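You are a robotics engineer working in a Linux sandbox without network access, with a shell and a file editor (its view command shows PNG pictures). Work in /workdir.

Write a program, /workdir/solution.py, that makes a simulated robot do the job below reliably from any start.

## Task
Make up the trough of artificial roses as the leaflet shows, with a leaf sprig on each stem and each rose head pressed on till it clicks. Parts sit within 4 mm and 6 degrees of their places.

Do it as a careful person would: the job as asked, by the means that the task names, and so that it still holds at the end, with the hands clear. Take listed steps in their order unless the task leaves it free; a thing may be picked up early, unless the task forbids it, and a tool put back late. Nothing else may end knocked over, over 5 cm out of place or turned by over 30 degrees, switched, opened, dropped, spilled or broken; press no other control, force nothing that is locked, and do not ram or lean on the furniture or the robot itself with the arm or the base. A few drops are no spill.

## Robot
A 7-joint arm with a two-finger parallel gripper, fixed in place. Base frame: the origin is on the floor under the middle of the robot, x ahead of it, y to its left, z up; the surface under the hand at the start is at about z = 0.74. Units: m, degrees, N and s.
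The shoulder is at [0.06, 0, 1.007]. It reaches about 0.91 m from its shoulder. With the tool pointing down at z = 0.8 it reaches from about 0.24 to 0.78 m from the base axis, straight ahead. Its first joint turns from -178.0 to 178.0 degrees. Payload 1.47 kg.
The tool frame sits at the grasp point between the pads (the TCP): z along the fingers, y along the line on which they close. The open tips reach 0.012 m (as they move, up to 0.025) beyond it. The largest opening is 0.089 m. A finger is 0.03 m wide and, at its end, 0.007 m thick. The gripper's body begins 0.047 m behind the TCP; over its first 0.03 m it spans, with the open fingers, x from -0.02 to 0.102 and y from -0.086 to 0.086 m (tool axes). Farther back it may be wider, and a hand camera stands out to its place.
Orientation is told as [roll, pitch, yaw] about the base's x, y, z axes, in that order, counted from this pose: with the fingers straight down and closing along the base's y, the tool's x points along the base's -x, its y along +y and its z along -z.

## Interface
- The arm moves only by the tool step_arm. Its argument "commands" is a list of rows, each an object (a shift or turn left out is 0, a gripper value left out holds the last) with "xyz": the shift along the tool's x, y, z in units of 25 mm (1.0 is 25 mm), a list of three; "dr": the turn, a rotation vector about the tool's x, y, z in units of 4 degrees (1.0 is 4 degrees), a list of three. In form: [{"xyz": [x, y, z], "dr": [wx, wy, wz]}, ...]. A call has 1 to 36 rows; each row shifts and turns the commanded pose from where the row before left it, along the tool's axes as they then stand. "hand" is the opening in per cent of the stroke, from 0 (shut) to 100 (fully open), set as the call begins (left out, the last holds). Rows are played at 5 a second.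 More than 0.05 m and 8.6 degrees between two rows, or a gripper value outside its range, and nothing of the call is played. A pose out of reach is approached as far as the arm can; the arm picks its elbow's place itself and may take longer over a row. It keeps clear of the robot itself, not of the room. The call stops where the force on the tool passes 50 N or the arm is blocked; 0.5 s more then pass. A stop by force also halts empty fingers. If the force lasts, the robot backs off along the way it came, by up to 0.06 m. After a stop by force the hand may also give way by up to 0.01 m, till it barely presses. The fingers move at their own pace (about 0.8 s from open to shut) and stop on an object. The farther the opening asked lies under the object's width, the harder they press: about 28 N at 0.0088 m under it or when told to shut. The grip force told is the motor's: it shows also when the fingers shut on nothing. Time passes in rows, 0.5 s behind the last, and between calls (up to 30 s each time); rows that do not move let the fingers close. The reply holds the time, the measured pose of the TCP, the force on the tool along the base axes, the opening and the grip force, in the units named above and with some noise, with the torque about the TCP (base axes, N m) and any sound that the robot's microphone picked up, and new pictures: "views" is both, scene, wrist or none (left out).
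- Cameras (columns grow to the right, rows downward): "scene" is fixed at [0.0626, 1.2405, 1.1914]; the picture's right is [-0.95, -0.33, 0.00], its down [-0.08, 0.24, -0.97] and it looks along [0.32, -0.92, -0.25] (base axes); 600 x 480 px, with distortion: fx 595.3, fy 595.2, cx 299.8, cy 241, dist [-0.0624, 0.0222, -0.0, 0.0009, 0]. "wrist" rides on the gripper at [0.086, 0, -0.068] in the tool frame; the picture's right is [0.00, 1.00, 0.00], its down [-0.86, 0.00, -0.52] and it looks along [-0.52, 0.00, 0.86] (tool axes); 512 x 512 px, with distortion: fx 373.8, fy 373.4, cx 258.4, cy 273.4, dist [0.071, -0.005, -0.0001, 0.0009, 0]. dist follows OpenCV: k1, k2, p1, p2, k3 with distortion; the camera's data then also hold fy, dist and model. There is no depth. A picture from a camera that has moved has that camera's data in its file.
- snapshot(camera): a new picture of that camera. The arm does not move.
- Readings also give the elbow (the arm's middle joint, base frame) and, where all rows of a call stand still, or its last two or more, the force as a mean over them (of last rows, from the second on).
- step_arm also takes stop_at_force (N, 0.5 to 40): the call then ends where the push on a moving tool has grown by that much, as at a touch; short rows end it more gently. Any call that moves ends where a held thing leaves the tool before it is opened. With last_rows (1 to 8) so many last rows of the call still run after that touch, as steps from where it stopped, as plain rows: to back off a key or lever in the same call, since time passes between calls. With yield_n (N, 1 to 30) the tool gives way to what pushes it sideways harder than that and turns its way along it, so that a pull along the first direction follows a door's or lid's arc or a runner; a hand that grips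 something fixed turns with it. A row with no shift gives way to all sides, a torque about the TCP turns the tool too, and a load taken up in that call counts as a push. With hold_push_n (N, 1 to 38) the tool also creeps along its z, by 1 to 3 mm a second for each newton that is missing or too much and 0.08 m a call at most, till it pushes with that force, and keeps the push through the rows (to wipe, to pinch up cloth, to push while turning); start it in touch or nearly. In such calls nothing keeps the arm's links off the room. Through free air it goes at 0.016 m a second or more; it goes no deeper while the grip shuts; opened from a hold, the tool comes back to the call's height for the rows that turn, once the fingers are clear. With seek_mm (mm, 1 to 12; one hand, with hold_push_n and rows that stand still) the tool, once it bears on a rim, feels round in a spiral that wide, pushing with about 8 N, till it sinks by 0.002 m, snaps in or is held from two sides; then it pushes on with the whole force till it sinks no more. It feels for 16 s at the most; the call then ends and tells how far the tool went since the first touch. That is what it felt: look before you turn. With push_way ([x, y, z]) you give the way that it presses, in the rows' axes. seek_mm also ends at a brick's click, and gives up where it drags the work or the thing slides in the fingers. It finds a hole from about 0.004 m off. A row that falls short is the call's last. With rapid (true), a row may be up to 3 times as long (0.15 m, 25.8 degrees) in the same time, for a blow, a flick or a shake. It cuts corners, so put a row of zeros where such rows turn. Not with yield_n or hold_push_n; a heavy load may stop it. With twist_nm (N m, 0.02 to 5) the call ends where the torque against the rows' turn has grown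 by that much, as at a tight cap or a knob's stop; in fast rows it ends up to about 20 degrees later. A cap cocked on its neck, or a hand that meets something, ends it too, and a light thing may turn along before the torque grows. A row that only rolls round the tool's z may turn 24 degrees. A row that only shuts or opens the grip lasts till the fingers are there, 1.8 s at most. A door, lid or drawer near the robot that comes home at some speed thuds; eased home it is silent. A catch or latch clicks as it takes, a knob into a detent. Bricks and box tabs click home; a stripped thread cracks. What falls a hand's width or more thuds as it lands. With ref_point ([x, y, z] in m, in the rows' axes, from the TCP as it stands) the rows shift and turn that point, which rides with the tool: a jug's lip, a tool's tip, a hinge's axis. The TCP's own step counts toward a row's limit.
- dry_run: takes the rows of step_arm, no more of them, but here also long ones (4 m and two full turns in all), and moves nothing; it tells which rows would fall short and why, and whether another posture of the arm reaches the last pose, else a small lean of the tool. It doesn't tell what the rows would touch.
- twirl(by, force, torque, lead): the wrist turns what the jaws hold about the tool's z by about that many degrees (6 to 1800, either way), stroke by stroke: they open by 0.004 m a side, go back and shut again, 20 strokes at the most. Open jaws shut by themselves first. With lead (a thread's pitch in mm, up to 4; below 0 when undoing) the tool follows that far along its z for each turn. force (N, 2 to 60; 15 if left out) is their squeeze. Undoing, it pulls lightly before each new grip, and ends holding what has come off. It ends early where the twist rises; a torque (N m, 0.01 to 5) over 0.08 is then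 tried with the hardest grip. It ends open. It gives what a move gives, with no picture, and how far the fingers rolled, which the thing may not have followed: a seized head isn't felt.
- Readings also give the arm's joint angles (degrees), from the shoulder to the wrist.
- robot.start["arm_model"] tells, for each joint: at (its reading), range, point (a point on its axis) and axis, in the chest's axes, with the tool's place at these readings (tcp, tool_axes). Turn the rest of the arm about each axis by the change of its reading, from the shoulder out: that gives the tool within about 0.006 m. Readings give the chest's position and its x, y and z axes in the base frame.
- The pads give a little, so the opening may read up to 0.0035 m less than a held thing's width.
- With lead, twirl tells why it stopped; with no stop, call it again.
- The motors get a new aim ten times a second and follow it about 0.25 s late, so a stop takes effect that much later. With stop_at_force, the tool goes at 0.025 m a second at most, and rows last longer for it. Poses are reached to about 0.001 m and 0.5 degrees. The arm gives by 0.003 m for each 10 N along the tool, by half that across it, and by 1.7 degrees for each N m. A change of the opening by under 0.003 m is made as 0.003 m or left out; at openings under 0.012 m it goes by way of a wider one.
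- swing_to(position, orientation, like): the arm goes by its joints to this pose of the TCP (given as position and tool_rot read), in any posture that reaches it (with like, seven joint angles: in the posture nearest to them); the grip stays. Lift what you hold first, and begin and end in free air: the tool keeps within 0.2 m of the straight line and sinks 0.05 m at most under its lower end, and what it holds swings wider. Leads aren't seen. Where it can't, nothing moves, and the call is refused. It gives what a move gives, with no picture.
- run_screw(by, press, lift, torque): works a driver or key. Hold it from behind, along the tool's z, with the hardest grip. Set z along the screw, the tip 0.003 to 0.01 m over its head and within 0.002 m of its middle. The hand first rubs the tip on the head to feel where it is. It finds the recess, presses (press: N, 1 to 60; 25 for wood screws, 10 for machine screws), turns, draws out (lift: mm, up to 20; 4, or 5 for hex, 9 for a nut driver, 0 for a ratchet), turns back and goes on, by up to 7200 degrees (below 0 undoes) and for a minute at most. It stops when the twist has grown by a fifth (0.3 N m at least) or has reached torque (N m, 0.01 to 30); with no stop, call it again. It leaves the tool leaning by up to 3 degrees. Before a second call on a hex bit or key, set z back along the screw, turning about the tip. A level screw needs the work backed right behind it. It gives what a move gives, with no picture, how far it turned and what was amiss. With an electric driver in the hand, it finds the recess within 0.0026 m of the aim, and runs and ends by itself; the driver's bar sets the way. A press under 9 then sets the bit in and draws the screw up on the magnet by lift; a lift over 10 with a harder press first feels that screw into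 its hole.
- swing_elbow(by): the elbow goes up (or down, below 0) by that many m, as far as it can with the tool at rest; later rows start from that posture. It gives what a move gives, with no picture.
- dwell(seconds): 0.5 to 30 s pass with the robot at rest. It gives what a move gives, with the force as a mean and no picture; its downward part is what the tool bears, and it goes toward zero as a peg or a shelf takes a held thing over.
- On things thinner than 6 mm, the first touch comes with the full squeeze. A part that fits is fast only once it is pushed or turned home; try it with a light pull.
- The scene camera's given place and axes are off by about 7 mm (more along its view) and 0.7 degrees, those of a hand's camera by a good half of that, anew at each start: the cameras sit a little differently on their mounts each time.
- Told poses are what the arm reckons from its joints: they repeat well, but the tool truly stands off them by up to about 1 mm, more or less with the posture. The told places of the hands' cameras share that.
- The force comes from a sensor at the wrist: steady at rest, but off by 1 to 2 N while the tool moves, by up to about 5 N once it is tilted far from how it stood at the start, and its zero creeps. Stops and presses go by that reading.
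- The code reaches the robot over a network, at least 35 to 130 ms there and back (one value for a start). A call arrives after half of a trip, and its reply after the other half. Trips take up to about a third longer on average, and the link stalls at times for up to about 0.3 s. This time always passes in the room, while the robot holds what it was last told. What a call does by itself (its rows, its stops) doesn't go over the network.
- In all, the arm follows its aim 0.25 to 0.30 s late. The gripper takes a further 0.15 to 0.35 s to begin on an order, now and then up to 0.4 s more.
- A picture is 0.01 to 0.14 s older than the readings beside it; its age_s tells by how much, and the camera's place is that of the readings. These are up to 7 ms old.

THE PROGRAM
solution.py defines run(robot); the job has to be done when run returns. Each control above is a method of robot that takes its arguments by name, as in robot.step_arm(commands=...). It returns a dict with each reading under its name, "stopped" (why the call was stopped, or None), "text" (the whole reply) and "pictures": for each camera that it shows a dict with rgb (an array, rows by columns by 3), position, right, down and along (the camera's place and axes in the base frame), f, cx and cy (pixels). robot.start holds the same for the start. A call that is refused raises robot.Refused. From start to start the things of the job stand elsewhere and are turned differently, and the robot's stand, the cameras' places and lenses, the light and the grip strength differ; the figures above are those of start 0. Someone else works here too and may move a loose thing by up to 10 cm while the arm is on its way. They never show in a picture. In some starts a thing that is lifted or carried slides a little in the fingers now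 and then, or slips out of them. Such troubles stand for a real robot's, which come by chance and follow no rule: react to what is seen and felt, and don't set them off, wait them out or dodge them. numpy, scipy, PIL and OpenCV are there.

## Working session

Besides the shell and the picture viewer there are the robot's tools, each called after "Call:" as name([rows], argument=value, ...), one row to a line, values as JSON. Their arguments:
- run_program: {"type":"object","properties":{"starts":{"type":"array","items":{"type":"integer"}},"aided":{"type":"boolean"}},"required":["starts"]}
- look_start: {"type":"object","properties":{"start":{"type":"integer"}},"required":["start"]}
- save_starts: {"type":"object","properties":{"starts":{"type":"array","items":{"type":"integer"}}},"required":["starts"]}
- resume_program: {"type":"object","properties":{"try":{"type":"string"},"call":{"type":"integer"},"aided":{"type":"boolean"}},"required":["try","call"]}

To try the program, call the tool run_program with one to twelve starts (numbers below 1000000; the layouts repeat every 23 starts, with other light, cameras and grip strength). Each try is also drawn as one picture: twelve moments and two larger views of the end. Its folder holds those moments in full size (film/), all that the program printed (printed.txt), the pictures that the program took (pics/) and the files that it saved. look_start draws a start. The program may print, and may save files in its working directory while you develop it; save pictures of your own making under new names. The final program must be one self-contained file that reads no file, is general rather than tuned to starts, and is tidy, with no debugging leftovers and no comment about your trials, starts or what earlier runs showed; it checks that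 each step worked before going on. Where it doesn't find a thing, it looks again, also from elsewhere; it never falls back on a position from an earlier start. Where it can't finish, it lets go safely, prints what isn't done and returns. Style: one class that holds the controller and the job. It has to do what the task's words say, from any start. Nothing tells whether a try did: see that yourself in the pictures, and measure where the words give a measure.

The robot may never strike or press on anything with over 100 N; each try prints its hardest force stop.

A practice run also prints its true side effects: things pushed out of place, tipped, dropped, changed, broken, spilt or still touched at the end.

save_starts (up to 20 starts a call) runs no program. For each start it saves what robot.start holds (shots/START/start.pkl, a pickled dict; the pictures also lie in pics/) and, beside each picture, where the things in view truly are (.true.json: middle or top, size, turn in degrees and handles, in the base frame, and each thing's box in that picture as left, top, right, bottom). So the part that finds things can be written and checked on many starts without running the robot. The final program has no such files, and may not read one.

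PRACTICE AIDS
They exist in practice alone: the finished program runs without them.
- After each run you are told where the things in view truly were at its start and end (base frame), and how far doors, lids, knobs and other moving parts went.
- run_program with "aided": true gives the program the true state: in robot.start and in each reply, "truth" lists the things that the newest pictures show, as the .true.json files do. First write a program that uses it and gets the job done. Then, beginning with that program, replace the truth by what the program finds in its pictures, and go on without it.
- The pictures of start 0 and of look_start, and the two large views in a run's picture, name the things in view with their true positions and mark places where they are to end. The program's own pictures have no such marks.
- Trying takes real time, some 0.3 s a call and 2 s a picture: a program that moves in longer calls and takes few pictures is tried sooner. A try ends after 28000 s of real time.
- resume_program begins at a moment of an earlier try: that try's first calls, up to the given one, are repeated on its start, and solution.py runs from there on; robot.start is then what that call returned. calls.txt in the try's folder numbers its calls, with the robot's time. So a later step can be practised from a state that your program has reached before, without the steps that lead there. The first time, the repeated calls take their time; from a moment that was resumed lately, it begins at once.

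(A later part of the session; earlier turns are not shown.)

Call:
run_program(starts=[18,19,21,22,30,32,37], aided=true)

```text
start 18: the program ran to its end; ended at 4131 s after 3619 calls; force stops 0; side effects: rose head1 on the floor; picture: runs/019_start18/film.png
truly, at the start (base frame, m): white flower trough middle [0.354, 0.466, 0.777], turned -47.0 degrees; short stem middle [0.16, 0.567, 0.814], turned -44.0 degrees; leaf sprig middle [0.533, 0.178, 0.75], turned -3.0 degrees; medium stem middle [0.203, 0.61, 0.826], turned -44.0 degrees; leaf sprig middle [0.32, 0.25, 0.75], turned -13.0 degrees; long stem middle [0.287, 0.696, 0.839], turned -44.0 degrees; leaf sprig middle [0.651, 0.34, 0.75], turned -136.0 degrees; medium stem middle [0.244, 0.653, 0.826], turned -44.0 degrees; leaf sprig middle [0.547, 0.35, 0.764], turned 78.0 degrees; short stem middle [0.117, 0.523, 0.813], turned -44.0 degrees; leaf sprig middle [0.604, 0.461, 0.75], turned 155.0 degrees; white rose head middle [0.339, 0.631, 0.762], turned 51.0 degrees; pink rose head middle [0.167, 0.413, 0.762], turned 132.0 degrees; purple rose head middle [0.223, 0.318, 0.762], turned -74.0 degrees; pink rose head middle [0.03, 0.577, 0.776], turned 56.0 degrees; white rose head middle [0.261, 0.808, 0.762], turned -108.0 degrees
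truly, at the end (base frame, m): white flower trough middle [0.354, 0.466, 0.777], turned -47.0 degrees; short stem middle [0.258, 0.568, 0.841], turned -46.0 degrees; leaf sprig middle [0.257, 0.568, 0.861], turned 43.0 degrees; medium stem middle [0.306, 0.517, 0.854], turned -61.0 degrees; leaf sprig middle [0.45, 0.365, 0.861], turned 51.0 degrees; long stem middle [0.354, 0.466, 0.866], turned -60.0 degrees; leaf sprig middle [0.402, 0.415, 0.886], turned -138.0 degrees; medium stem middle [0.402, 0.416, 0.854], turned -61.0 degrees; leaf sprig middle [0.354, 0.466, 0.911], turned -138.0 degrees; short stem middle [0.45, 0.365, 0.841], turned 96.0 degrees; leaf sprig middle [0.306, 0.517, 0.886], turned -137.0 degrees; white rose head middle [0.258, 0.568, 0.919], turned 49.0 degrees; pink rose head middle [-0.23, 0.488, 0.017], turned 57.0 degrees; purple rose head middle [0.354, 0.466, 0.969], turned -76.0 degrees; pink rose head middle [0.306, 0.517, 0.944], turned 24.0 degrees; white rose head middle [0.449, 0.366, 0.919], turned -107.0 degrees
setback: the short stem was let fall
setback: the short stem can't be gripped where it lies
setback: there is no free place on the table
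setback: the short stem can't be gripped where it lies
setback: there is no free place on the table
setback: the short stem can't be gripped where it lies
setback: there is no free place on the table
setback: the leaf sprig was let fall
setback: the pink head was let fall
setback: the pink head did not stay as it was set down
setback: no pink head is in sight
setback: no pink head is in sight
setback: no pink head is in sight
setback: no pink head is in sight
setback: no pink head is in sight
setback: no pink head is in sight
setback: there is no clear way
a move was refused: row 9 steps farther than a row can; nothing moved
a move was refused: row 5 steps farther than a row can; nothing moved
a move was refused: row 8 steps farther than a row can; nothing moved
setback: the leaf sprig can't be gripped where it lies
setback: the leaf sprig can't be gripped where it lies
setback: the leaf sprig was let fall
a move was refused: row 1 steps farther than a row can; nothing moved
setback: no pink head is in sight
setback: no pink head is in sight
setback: no pink head is in sight
setback: no pink head is in sight
setback: no pink head is in sight
setback: no pink head is in sight
setback: no pink head is in sight
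not done: the leaf sprig at socket 5
not done: the pink head at socket 4

start 19: the program ran to its end; ended at 4782 s after 3824 calls; force stops 0; side effects: none; picture: runs/019_start19/film.png
truly, at the start (base frame, m): white flower trough middle [0.542, 0.063, 0.777], turned -90.0 degrees; short stem middle [0.465, 0.283, 0.814], turned -94.0 degrees; leaf sprig middle [0.444, -0.055, 0.75], turned 129.0 degrees; medium stem middle [0.525, 0.279, 0.826], turned -94.0 degrees; leaf sprig middle [0.39, -0.255, 0.75], turned 115.0 degrees; long stem middle [0.646, 0.272, 0.839], turned -94.0 degrees; leaf sprig middle [0.452, 0.064, 0.75], turned 90.0 degrees; medium stem middle [0.585, 0.276, 0.826], turned -94.0 degrees; leaf sprig middle [0.508, -0.268, 0.75], turned -15.0 degrees; short stem middle [0.404, 0.288, 0.813], turned -94.0 degrees; leaf sprig middle [0.344, -0.124, 0.75], turned 18.0 degrees; white rose head middle [0.639, 0.168, 0.762], turned 123.0 degrees; pink rose head middle [0.329, 0.4, 0.762], turned 55.0 degrees; purple rose head middle [0.418, 0.155, 0.762], turned -125.0 degrees; pink rose head middle [0.727, 0.35, 0.762], turned -129.0 degrees; white rose head middle [0.44, 0.384, 0.776], turned 164.0 degrees
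truly, at the end (base frame, m): white flower trough middle [0.542, 0.063, 0.777], turned -90.0 degrees; short stem middle [0.543, -0.078, 0.841], turned -139.0 degrees; leaf sprig middle [0.54, -0.006, 0.886], turned 180.0 degrees; medium stem middle [0.541, -0.007, 0.854], turned -124.0 degrees; leaf sprig middle [0.666, 0.053, 0.75], turned 11.0 degrees; long stem middle [0.713, 0.146, 0.745], turned 5.0 degrees; leaf sprig middle [0.541, 0.131, 0.886], turned 180.0 degrees; medium stem middle [0.541, 0.132, 0.854], turned -109.0 degrees; leaf sprig middle [0.541, 0.202, 0.861], turned 0.0 degrees; short stem middle [0.541, 0.203, 0.841], turned -108.0 degrees; leaf sprig middle [0.542, -0.078, 0.861], turned 0.0 degrees; white rose head middle [0.618, 0.222, 0.757], turned -16.0 degrees; pink rose head middle [0.542, 0.132, 0.944], turned 11.0 degrees; purple rose head middle [0.418, 0.155, 0.762], turned -125.0 degrees; pink rose head middle [0.539, -0.006, 0.944], turned -158.0 degrees; white rose head middle [0.543, -0.078, 0.919], turned 104.0 degrees
setback: the long stem was let fall
setback: there is no free place on the table
setback: there is no free place on the table
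setback: there is no free place on the table
setback: there is no free place on the table
setback: there is no free place on the table
setback: there is no free place on the table
setback: the leaf sprig was let fall
setback: the leaf sprig was let fall
setback: the white head can't be gripped where it lies
setback: the white head can't be gripped where it lies
setback: the white head can't be gripped where it lies
setback: the white head is no longer where it was
setback: the white head can't be gripped where it lies
setback: the white head can't be gripped where it lies
setback: the white head can't be gripped where it lies
setback: the pink head was let fall
setback: there is no free place on the table
setback: there is no free place on the table
setback: there is no free place on the table
setback: there is no free place on the table
setback: there is no free place on the table
setback: there is no free place on the table
setback: there is no free place on the table
setback: the white head can't be gripped where it lies
setback: no white head is in sight
setback: the white head can't be gripped where it lies
setback: the white head can't be gripped where it lies
setback: the white head can't be gripped where it lies
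setback: the white head can't be gripped where it lies
setback: the white head can't be gripped where it lies
not done: the long stem at socket 3
not done: the leaf sprig at socket 3
not done: the white head at socket 5
not done: the purple head at socket 3

start 21: the program ran to its end; ended at 5067 s after 4132 calls; force stops 0; side effects: none; picture: runs/019_start21/film.png
truly, at the start (base frame, m): white flower trough middle [0.379, 0.421, 0.777], turned -40.0 degrees; short stem middle [0.156, 0.487, 0.814], turned -45.0 degrees; leaf sprig middle [0.294, 0.239, 0.75], turned 110.0 degrees; medium stem middle [0.199, 0.529, 0.826], turned -45.0 degrees; leaf sprig middle [0.222, 0.341, 0.75], turned 63.0 degrees; long stem middle [0.284, 0.614, 0.839], turned -45.0 degrees; leaf sprig middle [0.369, 0.092, 0.751], turned -86.0 degrees; medium stem middle [0.241, 0.572, 0.826], turned -45.0 degrees; leaf sprig middle [0.503, 0.07, 0.75], turned -126.0 degrees; short stem middle [0.112, 0.444, 0.813], turned -45.0 degrees; leaf sprig middle [0.631, 0.311, 0.75], turned -73.0 degrees; white rose head middle [0.317, 0.346, 0.762], turned -135.0 degrees; pink rose head middle [0.082, 0.539, 0.776], turned -176.0 degrees; purple rose head middle [0.255, 0.696, 0.776], turned 167.0 degrees; pink rose head middle [0.174, 0.616, 0.776], turned 167.0 degrees; white rose head middle [0.181, 0.426, 0.762], turned 78.0 degrees
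truly, at the end (base frame, m): white flower trough middle [0.379, 0.421, 0.777], turned -40.0 degrees; short stem middle [0.273, 0.511, 0.842], turned -55.0 degrees; leaf sprig middle [0.337, 0.378, 0.75], turned -43.0 degrees; medium stem middle [0.357, 0.593, 0.757], turned -28.0 degrees; leaf sprig middle [0.273, 0.511, 0.861], turned 51.0 degrees; long stem middle [0.379, 0.421, 0.866], turned -55.0 degrees; leaf sprig middle [0.378, 0.42, 0.911], turned -129.0 degrees; medium stem middle [0.325, 0.466, 0.854], turned -56.0 degrees; leaf sprig middle [0.486, 0.33, 0.861], turned -129.0 degrees; short stem middle [0.486, 0.331, 0.841], turned -85.0 degrees; leaf sprig middle [0.326, 0.466, 0.886], turned 49.0 degrees; white rose head middle [0.299, 0.27, 0.762], turned 123.0 degrees; pink rose head middle [0.579, 0.064, 0.757], turned -60.0 degrees; purple rose head middle [0.378, 0.42, 0.969], turned 142.0 degrees; pink rose head middle [0.326, 0.466, 0.944], turned 156.0 degrees; white rose head middle [0.274, 0.512, 0.919], turned 67.0 degrees
setback: the medium stem was let fall
setback: there is no free place on the table
setback: there is no free place on the table
setback: there is no free place on the table
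setback: there is no free place on the table
setback: there is no free place on the table
setback: there is no free place on the table
setback: there is no free place on the table
setback: the leaf sprig was let fall
setback: no white head is in sight
setback: no white head is in sight
setback: no white head is in sight
setback: no white head is in sight
setback: no white head is in sight
setback: no white head is in sight
setback: no white head is in sight
setback: the pink head was let fall
setback: the medium stem can't be gripped where it lies
setback: the medium stem can't be gripped where it lies
setback: the medium stem can't be gripped where it lies
setback: the medium stem can't be gripped where it lies
setback: the medium stem can't be gripped where it lies
setback: the medium stem can't be gripped where it lies
setback: the medium stem can't be gripped where it lies
setback: no white head is in sight
setback: no white head is in sight
setback: no white head is in sight
setback: no white head is in sight
setback: no white head is in sight
setback: no white head is in sight
setback: no white head is in sight
not done: the medium stem at socket 4
not done: the leaf sprig at socket 4
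not done: the white head at socket 5
not done: the pink head at socket 4

start 22: the program ran to its end; ended at 4570 s after 4109 calls; force stops 0; side effects: rose stem3 on the floor; picture: runs/019_start22/film.png
truly, at the start (base frame, m): white flower trough middle [0.416, 0.437, 0.777], turned -45.0 degrees; short stem middle [0.199, 0.533, 0.814], turned -43.0 degrees; leaf sprig middle [0.587, 0.194, 0.754], turned -28.0 degrees; medium stem middle [0.24, 0.577, 0.826], turned -43.0 degrees; leaf sprig middle [0.442, 0.267, 0.75], turned 88.0 degrees; long stem middle [0.323, 0.665, 0.839], turned -43.0 degrees; leaf sprig middle [0.354, 0.312, 0.75], turned 82.0 degrees; medium stem middle [0.281, 0.621, 0.826], turned -43.0 degrees; leaf sprig middle [0.532, 0.081, 0.75], turned 55.0 degrees; short stem middle [0.156, 0.489, 0.813], turned -43.0 degrees; leaf sprig middle [0.479, 0.52, 0.75], turned -5.0 degrees; white rose head middle [0.319, 0.762, 0.762], turned 174.0 degrees; pink rose head middle [0.162, 0.405, 0.762], turned 151.0 degrees; purple rose head middle [0.17, 0.61, 0.776], turned -162.0 degrees; pink rose head middle [0.385, 0.6, 0.762], turned -76.0 degrees; white rose head middle [0.291, 0.418, 0.762], turned -72.0 degrees
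truly, at the end (base frame, m): white flower trough middle [0.416, 0.437, 0.777], turned -45.0 degrees; short stem middle [0.317, 0.536, 0.841], turned -57.0 degrees; leaf sprig middle [0.556, 0.323, 0.75], turned 45.0 degrees; medium stem middle [0.367, 0.487, 0.854], turned -58.0 degrees; leaf sprig middle [0.367, 0.486, 0.886], turned -134.0 degrees; long stem middle [0.416, 0.437, 0.866], turned -57.0 degrees; leaf sprig middle [0.515, 0.337, 0.861], turned 45.0 degrees; leaf sprig middle [0.316, 0.536, 0.861], turned 46.0 degrees; short stem middle [0.515, 0.338, 0.841], turned -88.0 degrees; leaf sprig middle [0.417, 0.437, 0.911], turned 45.0 degrees; white rose head middle [0.317, 0.536, 0.919], turned 160.0 degrees; pink rose head middle [0.367, 0.487, 0.944], turned 135.0 degrees; purple rose head middle [0.417, 0.437, 0.969], turned 169.0 degrees; pink rose head middle [0.385, 0.6, 0.762], turned -76.0 degrees; white rose head middle [0.287, 0.472, 0.765], turned -3.0 degrees; leaf peg board middle [0.557, 0.226, 0.752], turned -44.0 degrees
setback: the medium stem was let fall
setback: the trough is no longer where it was
setback: the trough is no longer where it was
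setback: the trough is no longer where it was
setback: the trough is no longer where it was
setback: the trough is no longer where it was
a move was refused: row 1 steps farther than a row can; nothing moved
setback: the medium stem did not stay as it was set down
setback: the leaf sprig was let fall
setback: the white head was let fall
setback: no white head is in sight
setback: no white head is in sight
setback: no white head is in sight
setback: no white head is in sight
setback: no white head is in sight
setback: no white head is in sight
setback: no white head is in sight
setback: no medium stem is in sight
setback: no medium stem is in sight
setback: no medium stem is in sight
setback: no medium stem is in sight
setback: no medium stem is in sight
setback: no medium stem is in sight
setback: no medium stem is in sight
setback: no white head is in sight
setback: no white head is in sight
setback: no white head is in sight
setback: no white head is in sight
setback: no white head is in sight
setback: no white head is in sight
setback: no white head is in sight
not done: the medium stem at socket 4
not done: the leaf sprig at socket 4
not done: the white head at socket 5
not done: the pink head at socket 4

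start 30: the program ran to its end; ended at 6339 s after 5275 calls; force stops 0; side effects: rose head3 on the floor; picture: runs/019_start30/film.png
truly, at the start (base frame, m): white flower trough middle [0.351, 0.449, 0.777], turned -45.0 degrees; short stem middle [0.174, 0.577, 0.814], turned -44.0 degrees; leaf sprig middle [0.379, 0.197, 0.75], turned -131.0 degrees; medium stem middle [0.216, 0.62, 0.826], turned -44.0 degrees; leaf sprig middle [0.628, 0.213, 0.75], turned 113.0 degrees; long stem middle [0.299, 0.706, 0.839], turned -44.0 degrees; leaf sprig middle [0.325, 0.247, 0.75], turned 44.0 degrees; medium stem middle [0.257, 0.663, 0.826], turned -44.0 degrees; leaf sprig middle [0.6, 0.348, 0.764], turned 158.0 degrees; short stem middle [0.13, 0.533, 0.813], turned -44.0 degrees; leaf sprig middle [0.426, 0.568, 0.75], turned -120.0 degrees; white rose head middle [0.24, 0.361, 0.762], turned 8.0 degrees; pink rose head middle [0.147, 0.455, 0.762], turned -137.0 degrees; purple rose head middle [0.108, 0.609, 0.776], turned 37.0 degrees; pink rose head middle [0.296, 0.795, 0.762], turned 150.0 degrees; white rose head middle [0.148, 0.653, 0.776], turned 117.0 degrees
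truly, at the end (base frame, m): white flower trough middle [0.351, 0.449, 0.777], turned -45.0 degrees; short stem middle [0.45, 0.35, 0.841], turned 151.0 degrees; leaf sprig middle [0.449, 0.35, 0.861], turned -133.0 degrees; medium stem middle [0.301, 0.498, 0.854], turned -59.0 degrees; leaf sprig middle [0.526, 0.539, 0.751], turned 34.0 degrees; long stem middle [0.351, 0.449, 0.866], turned -59.0 degrees; leaf sprig middle [0.252, 0.548, 0.861], turned 46.0 degrees; medium stem middle [0.401, 0.399, 0.854], turned -53.0 degrees; leaf sprig middle [0.402, 0.399, 0.886], turned 44.0 degrees; short stem middle [0.252, 0.548, 0.841], turned -58.0 degrees; leaf sprig middle [0.302, 0.498, 0.886], turned -134.0 degrees; white rose head middle [0.449, 0.35, 0.919], turned 139.0 degrees; pink rose head middle [0.403, 0.399, 0.944], turned 121.0 degrees; purple rose head middle [0.108, 0.609, 0.776], turned 37.0 degrees; white rose head middle [0.252, 0.548, 0.919], turned 103.0 degrees; leaf peg board middle [0.532, 0.27, 0.752], turned -45.0 degrees
setback: the short stem was let fall
setback: there is no free place on the table
setback: the short stem can't be gripped where it lies
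setback: the short stem can't be gripped where it lies
setback: the leaf sprig was let fall
setback: the leaf sprig was let fall
setback: the leaf sprig can't be gripped where it lies
setback: the leaf sprig can't be gripped where it lies
setback: the leaf sprig can't be gripped where it lies
setback: the leaf sprig can't be gripped where it lies
setback: the leaf sprig can't be gripped where it lies
setback: the leaf sprig can't be gripped where it lies
setback: the leaf sprig can't be gripped where it lies
setback: the white head was let fall
setback: the white head did not stay as it was set down
setback: the white head is not on its stem
setback: the white head did not stay as it was set down
setback: the white head can't be gripped where it lies
setback: something is in the fingers' way to the white head
setback: the white head can't be gripped where it lies
setback: the pink head was let fall
setback: something is in the fingers' way to the pink head
setback: the pink head has moved away from the fingers
setback: the pink head has moved away from the fingers
setback: the pink head has moved away from the fingers
setback: there is no clear way
setback: something is in the fingers' way to the pink head
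setback: the pink head has moved away from the fingers
setback: something is in the fingers' way to the pink head
setback: the pink head has moved away from the fingers
setback: something is in the fingers' way to the pink head
setback: the pink head did not stay as it was set down
setback: the pink head is not on its stem
setback: the leaf sprig can't be gripped where it lies
setback: the leaf sprig can't be gripped where it lies
setback: the leaf sprig can't be gripped where it lies
setback: the leaf sprig can't be gripped where it lies
setback: the leaf sprig can't be gripped where it lies
setback: the leaf sprig can't be gripped where it lies
setback: the leaf sprig can't be gripped where it lies
setback: the pink head did not stay as it was set down
setback: no pink head is in sight
setback: no pink head is in sight
setback: no pink head is in sight
setback: no pink head is in sight
setback: no pink head is in sight
setback: no pink head is in sight
not done: the leaf sprig at socket 3
not done: the pink head at socket 2
not done: the purple head at socket 3

start 32: the program ran to its end; ended at 2608 s after 2064 calls; force stops 0; side effects: none; picture: runs/019_start32/film.png
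truly, at the start (base frame, m): white flower trough middle [0.467, 0.464, 0.777], turned -24.0 degrees; short stem middle [0.231, 0.53, 0.814], turned -39.0 degrees; leaf sprig middle [0.405, 0.179, 0.75], turned 87.0 degrees; medium stem middle [0.27, 0.577, 0.826], turned -39.0 degrees; leaf sprig middle [0.542, 0.128, 0.75], turned 83.0 degrees; long stem middle [0.346, 0.669, 0.839], turned -39.0 degrees; leaf sprig middle [0.653, 0.199, 0.75], turned -58.0 degrees; medium stem middle [0.308, 0.623, 0.826], turned -39.0 degrees; leaf sprig middle [0.298, 0.354, 0.75], turned -26.0 degrees; short stem middle [0.191, 0.483, 0.813], turned -39.0 degrees; leaf sprig middle [0.392, 0.301, 0.75], turned -121.0 degrees; white rose head middle [0.236, 0.433, 0.762], turned 31.0 degrees; pink rose head middle [0.042, 0.485, 0.762], turned -82.0 degrees; purple rose head middle [0.216, 0.663, 0.776], turned -157.0 degrees; pink rose head middle [0.308, 0.785, 0.762], turned -144.0 degrees; white rose head middle [0.115, 0.427, 0.762], turned 48.0 degrees
truly, at the end (base frame, m): white flower trough middle [0.467, 0.464, 0.777], turned -24.0 degrees; short stem middle [0.582, 0.487, 0.745], turned 61.0 degrees; leaf sprig middle [0.531, 0.435, 0.886], turned 66.0 degrees; medium stem middle [0.404, 0.492, 0.854], turned -47.0 degrees; leaf sprig middle [0.467, 0.463, 0.911], turned 66.0 degrees; long stem middle [0.467, 0.464, 0.866], turned -64.0 degrees; leaf sprig middle [0.339, 0.521, 0.861], turned -114.0 degrees; medium stem middle [0.531, 0.436, 0.854], turned -64.0 degrees; leaf sprig middle [0.298, 0.354, 0.75], turned -26.0 degrees; short stem middle [0.339, 0.521, 0.841], turned -48.0 degrees; leaf sprig middle [0.405, 0.492, 0.886], turned -114.0 degrees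; white rose head middle [0.236, 0.433, 0.762], turned 31.0 degrees; pink rose head middle [0.531, 0.436, 0.944], turned -5.0 degrees; purple rose head middle [0.467, 0.463, 0.969], turned -180.0 degrees; pink rose head middle [0.405, 0.491, 0.944], turned -109.0 degrees; white rose head middle [0.339, 0.521, 0.919], turned 23.0 degrees
setback: the short stem was let fall
setback: the short stem can't be gripped where it lies
setback: there is no free place on the table
setback: the short stem can't be gripped where it lies
setback: there is no free place on the table
setback: the short stem can't be gripped where it lies
setback: there is no free place on the table
setback: the leaf sprig was let fall
setback: the leaf sprig has moved away from the fingers
setback: the pink head was let fall
setback: the pink head is not on its stem
setback: the pink head is not on its stem
setback: the pink head is not on its stem
setback: the pink head did not stay as it was set down
setback: the short stem can't be gripped where it lies
setback: the short stem can't be gripped where it lies
setback: the short stem can't be gripped where it lies
setback: the short stem can't be gripped where it lies
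setback: the short stem can't be gripped where it lies
setback: the short stem can't be gripped where it lies
setback: the short stem can't be gripped where it lies
not done: the short stem at socket 5
not done: the leaf sprig at socket 5
not done: the white head at socket 5

start 37: the program ran to its end; ended at 3441 s after 2959 calls; force stops 0; side effects: none; picture: runs/019_start37/film.png
truly, at the start (base frame, m): white flower trough middle [0.234, 0.489, 0.777], turned 39.0 degrees; short stem middle [0.116, 0.511, 0.814], turned -46.0 degrees; leaf sprig middle [0.41, 0.393, 0.75], turned 47.0 degrees; medium stem middle [0.159, 0.553, 0.826], turned -46.0 degrees; leaf sprig middle [0.357, 0.268, 0.75], turned -34.0 degrees; long stem middle [0.246, 0.636, 0.839], turned -46.0 degrees; leaf sprig middle [0.643, 0.365, 0.75], turned -123.0 degrees; medium stem middle [0.202, 0.595, 0.826], turned -46.0 degrees; leaf sprig middle [0.313, 0.152, 0.75], turned 140.0 degrees; short stem middle [0.071, 0.469, 0.813], turned -46.0 degrees; leaf sprig middle [0.5, 0.381, 0.75], turned -45.0 degrees; white rose head middle [0.241, 0.76, 0.762], turned -65.0 degrees; pink rose head middle [0.212, 0.287, 0.762], turned -48.0 degrees; purple rose head middle [0.052, 0.571, 0.776], turned 29.0 degrees; pink rose head middle [0.156, 0.662, 0.776], turned 41.0 degrees; white rose head middle [0.099, 0.608, 0.776], turned 109.0 degrees
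truly, at the end (base frame, m): white flower trough middle [0.234, 0.489, 0.777], turned 39.0 degrees; short stem middle [0.126, 0.4, 0.841], turned -51.0 degrees; leaf sprig middle [0.342, 0.577, 0.861], turned 130.0 degrees; medium stem middle [0.289, 0.533, 0.854], turned -52.0 degrees; leaf sprig middle [0.289, 0.532, 0.886], turned -50.0 degrees; long stem middle [0.234, 0.488, 0.866], turned -52.0 degrees; leaf sprig middle [0.126, 0.399, 0.861], turned -50.0 degrees; medium stem middle [0.18, 0.443, 0.854], turned -52.0 degrees; leaf sprig middle [0.235, 0.488, 0.911], turned -49.0 degrees; short stem middle [0.342, 0.578, 0.841], turned -34.0 degrees; leaf sprig middle [0.179, 0.442, 0.886], turned -50.0 degrees; white rose head middle [0.126, 0.399, 0.919], turned -55.0 degrees; pink rose head middle [0.289, 0.533, 0.944], turned -100.0 degrees; purple rose head middle [0.234, 0.488, 0.969], turned 10.0 degrees; pink rose head middle [0.179, 0.442, 0.944], turned 35.0 degrees; white rose head middle [0.188, 0.523, 0.779], turned 9.0 degrees
setback: the short stem was let fall
setback: the leaf sprig was let fall
setback: the leaf sprig was let fall
setback: the leaf sprig did not stay as it was set down
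setback: the white head was let fall
setback: no white head is in sight
setback: no white head is in sight
setback: no white head is in sight
setback: no white head is in sight
setback: no white head is in sight
setback: no white head is in sight
setback: no white head is in sight
setback: the pink head was let fall
setback: the pink head did not stay as it was set down
setback: the white head is no longer where it was
setback: no white head is in sight
setback: no white head is in sight
setback: no white head is in sight
setback: the white head is no longer where it was
setback: no white head is in sight
setback: no white head is in sight
not done: the white head at socket 5
```

```bash
cd /workdir/runs; grep -l "slipped out\|left the tool" */printed.txt */log.txt 2>/dev/null | tr '\n' ' '; echo; grep -ho " g[0-9]*" 019_start*/log.txt | sort | uniq -c | tr '\n' ' '; echo; f(){ awk -v a=$2 -v b=$3 '$1>=a && $1<=b' 019_start$1/log.txt | grep -v "TINT\|stopped in row" | cut -c1-${4:-135}; echo; }; f 32 1163 1262 190; f 18 1002 1173 190
```

```text
009_start9/log.txt 010_start14/log.txt 
     52  g       1  g23      18  g24      52  g25      57  g26     102  g27     189  g28       4  g29 
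1163 1448s DROP pink head [0.24  0.502 0.876]
1164 1450s     step_arm  heard: thud [0.8, -0.4, 0.5]
1165 1451s PRINT setback: the pink head was let fall  @go<trace<travel<carry_to<carry_to<place
1223 1506s MAP 27 loose 6 [('short stem', [0.58, 0.49, 0.75], 0.96, 87), ('pink head', [0.31, 0.46, 0.75], 0.97, 179)] cam [1.0 -1.1 0.8] trough [465.9 465.4 811.1]
1223 1506s PLAN pink head socket 1 [0.306 0.785 0.773] cost 2.3 theta 30 10s
1234 1542s  examine 4 pink head b0.97 err[-1.0 0.0 3.7] tilt0.5/0
1237 1548s  atgrasp b0.96 [1.1 1.3 0.5] err[0.1 1.3 4.3] tilt0.4/0
1239 1550s  held b0.97 w42.0 g28 shift [-0.0 0.0 0.0] 0.0deg err[1.7 -1.7 -3.3] tilt0.5/0
1241 1552s  held b0.96 w42.0 g28 shift [-0.0 -0.0 0.1] 0.0deg err[1.6 -1.7 -3.8] tilt0.4/0
1251 1564s  stem 4 b0.59 err[-0.7 0.2 -0.2] tilt0.4/0
1251 1564s  held b1.00 w42.0 g28 shift [0.4 0.0 -0.3] 0.1deg err[1.3 -1.0 -3.5] tilt0.5/0
1253 1566s  held b0.95 w42.0 g27 shift [-0.2 -0.0 0.0] 0.1deg err[1.6 -1.6 -3.8] tilt0.4/1
1256 1572s  slide short 5.7 F [ 1.  -0.5  1.3]
1256 1572s NOPRESS
1257 1572s  held b0.94 w42.0 g28 shift [-0.1 0.0 0.0] 0.0deg err[1.7 -1.2 -2.9] tilt0.4/1
1257 1572s PRINT setback: the pink head is not on its stem  @drive_home<place<advance<attempt

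1002 1234s DROP pink head [0.198 0.42  0.816]
1004 1237s PRINT setback: the pink head was let fall  @go<trace<travel<carry_to<carry_to<place
1080 1301s MAP 36 loose 6 [('short stem', [0.23, 0.37, 0.75], 1.0, 88), ('leaf sprig', [0.36, 0.19, 0.75], 0.92, 115), ('pink head', [0.13, 0.46, 0.75], 0.97, 180)] cam [-0.9 2.7 -0.7] troug
1080 1301s PLAN pink head socket 1 [0.03  0.577 0.786] cost 0.1 theta 0 30s
1092 1342s  examine 4 pink head b0.96 err[0.1 -0.0 1.0] tilt0.3/0
1095 1347s  atgrasp b0.89 [0.2 -0.8 -1.1] err[0.3 -0.8 -0.1] tilt0.4/0
1097 1350s  held b1.00 w42.3 g26 shift [0.0 -0.0 0.0] 0.0deg err[0.8 0.4 -1.0] tilt0.4/0
1099 1352s  held b0.97 w42.3 g26 shift [-0.2 0.0 0.1] 0.0deg err[-0.1 0.1 -0.3] tilt0.5/0
1109 1362s  stem 4 b0.68 err[-0.2 -0.2 0.0] tilt0.4/0
1109 1362s  held b1.00 w42.3 g26 shift [-0.7 0.0 0.7] 0.2deg err[-0.8 0.9 -1.0] tilt0.1/1
1111 1364s  held b0.99 w42.3 g26 shift [0.7 -0.0 -0.6] 0.3deg err[0.0 0.7 -0.4] tilt0.7/1
1114 1370s  slide short 2.5 F [0.3 0.3 1. ]
1114 1370s NOPRESS
1115 1370s  held b0.90 w42.3 g26 shift [0.8 0.0 -0.3] 0.6deg err[0.9 0.0 -0.8] tilt1.2/1
1125 1380s CHECK True pink head 1 b0.95 off [-0.7 0.3 3.1] err[0.4 -0.4 1.1] tilt0.4/0 
1125 1380s MEND pink head 1
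1140 1399s     step_arm  heard: snap [-0.1, 0.1, 18.0]
1140 1399s  press True F [-0.1  0.1 18. ] 91.8/2 91.7/4 91.6/6 91.6/7 91.5/8 91.5/9 91.4/12 91.3/13 91.2/14 91.0/15 90.7/16 90.2/18
1142 1402s PLAN pink head socket None [0.127 0.459 0.754] cost 21.5 theta 130 22s
1153 1433s  examine 4 pink head b0.98 err[0.2 -0.5 2.2] tilt179.6/180
1156 1438s  atgrasp b0.92 [-0.1 0.1 1.7] err[0.1 -0.4 4.0] tilt179.6/180
1158 1441s  held b0.96 w42.0 g26 shift [0.0 0.0 -0.0] 0.0deg err[0.9 0.7 -2.4] tilt179.5/179
1160 1443s  held b0.96 w42.0 g26 shift [-0.0 0.0 -0.0] 0.1deg err[1.1 0.5 -2.7] tilt179.5/179
1160 1443s SETDOWN pink head
1163 1448s  held b0.99 w42.0 g25 shift [0.1 -0.0 -0.1] 0.1deg err[1.1 -0.4 -1.9] tilt100.2/101
1165 1453s     step_arm  heard: thud, thud [1.5, 0.1, -0.1]
1173 1459s PRINT setback: the pink head did not stay as it was set down  @set_down<set_down<fetch<advance<attempt
```

```bash
cd /workdir; cat dev/flags.py; wc -l dev/src/*.py; ls runs | tail -20
```

```text
DROPS={'stem':1,'sprig':2,'head':2}
NOPRESS=(1,)
  189 dev/src/00_head.py
   51 dev/src/10_arm.py
   71 dev/src/20_move.py
  105 dev/src/30_cam.py
  119 dev/src/40_trough.py
  101 dev/src/50_fit.py
  107 dev/src/60_scene.py
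  142 dev/src/65_find.py
   17 dev/src/68_map.py
  191 dev/src/70_plan.py
   93 dev/src/75_look.py
  441 dev/src/80_job.py
 1627 total
015_start20
016_start11
016_start17
016_start8
017_start14
018_start0
018_start12
018_start13
018_start14
018_start15
018_start3
018_start4
018_start5
019_start18
019_start19
019_start21
019_start22
019_start30
019_start32
019_start37
```

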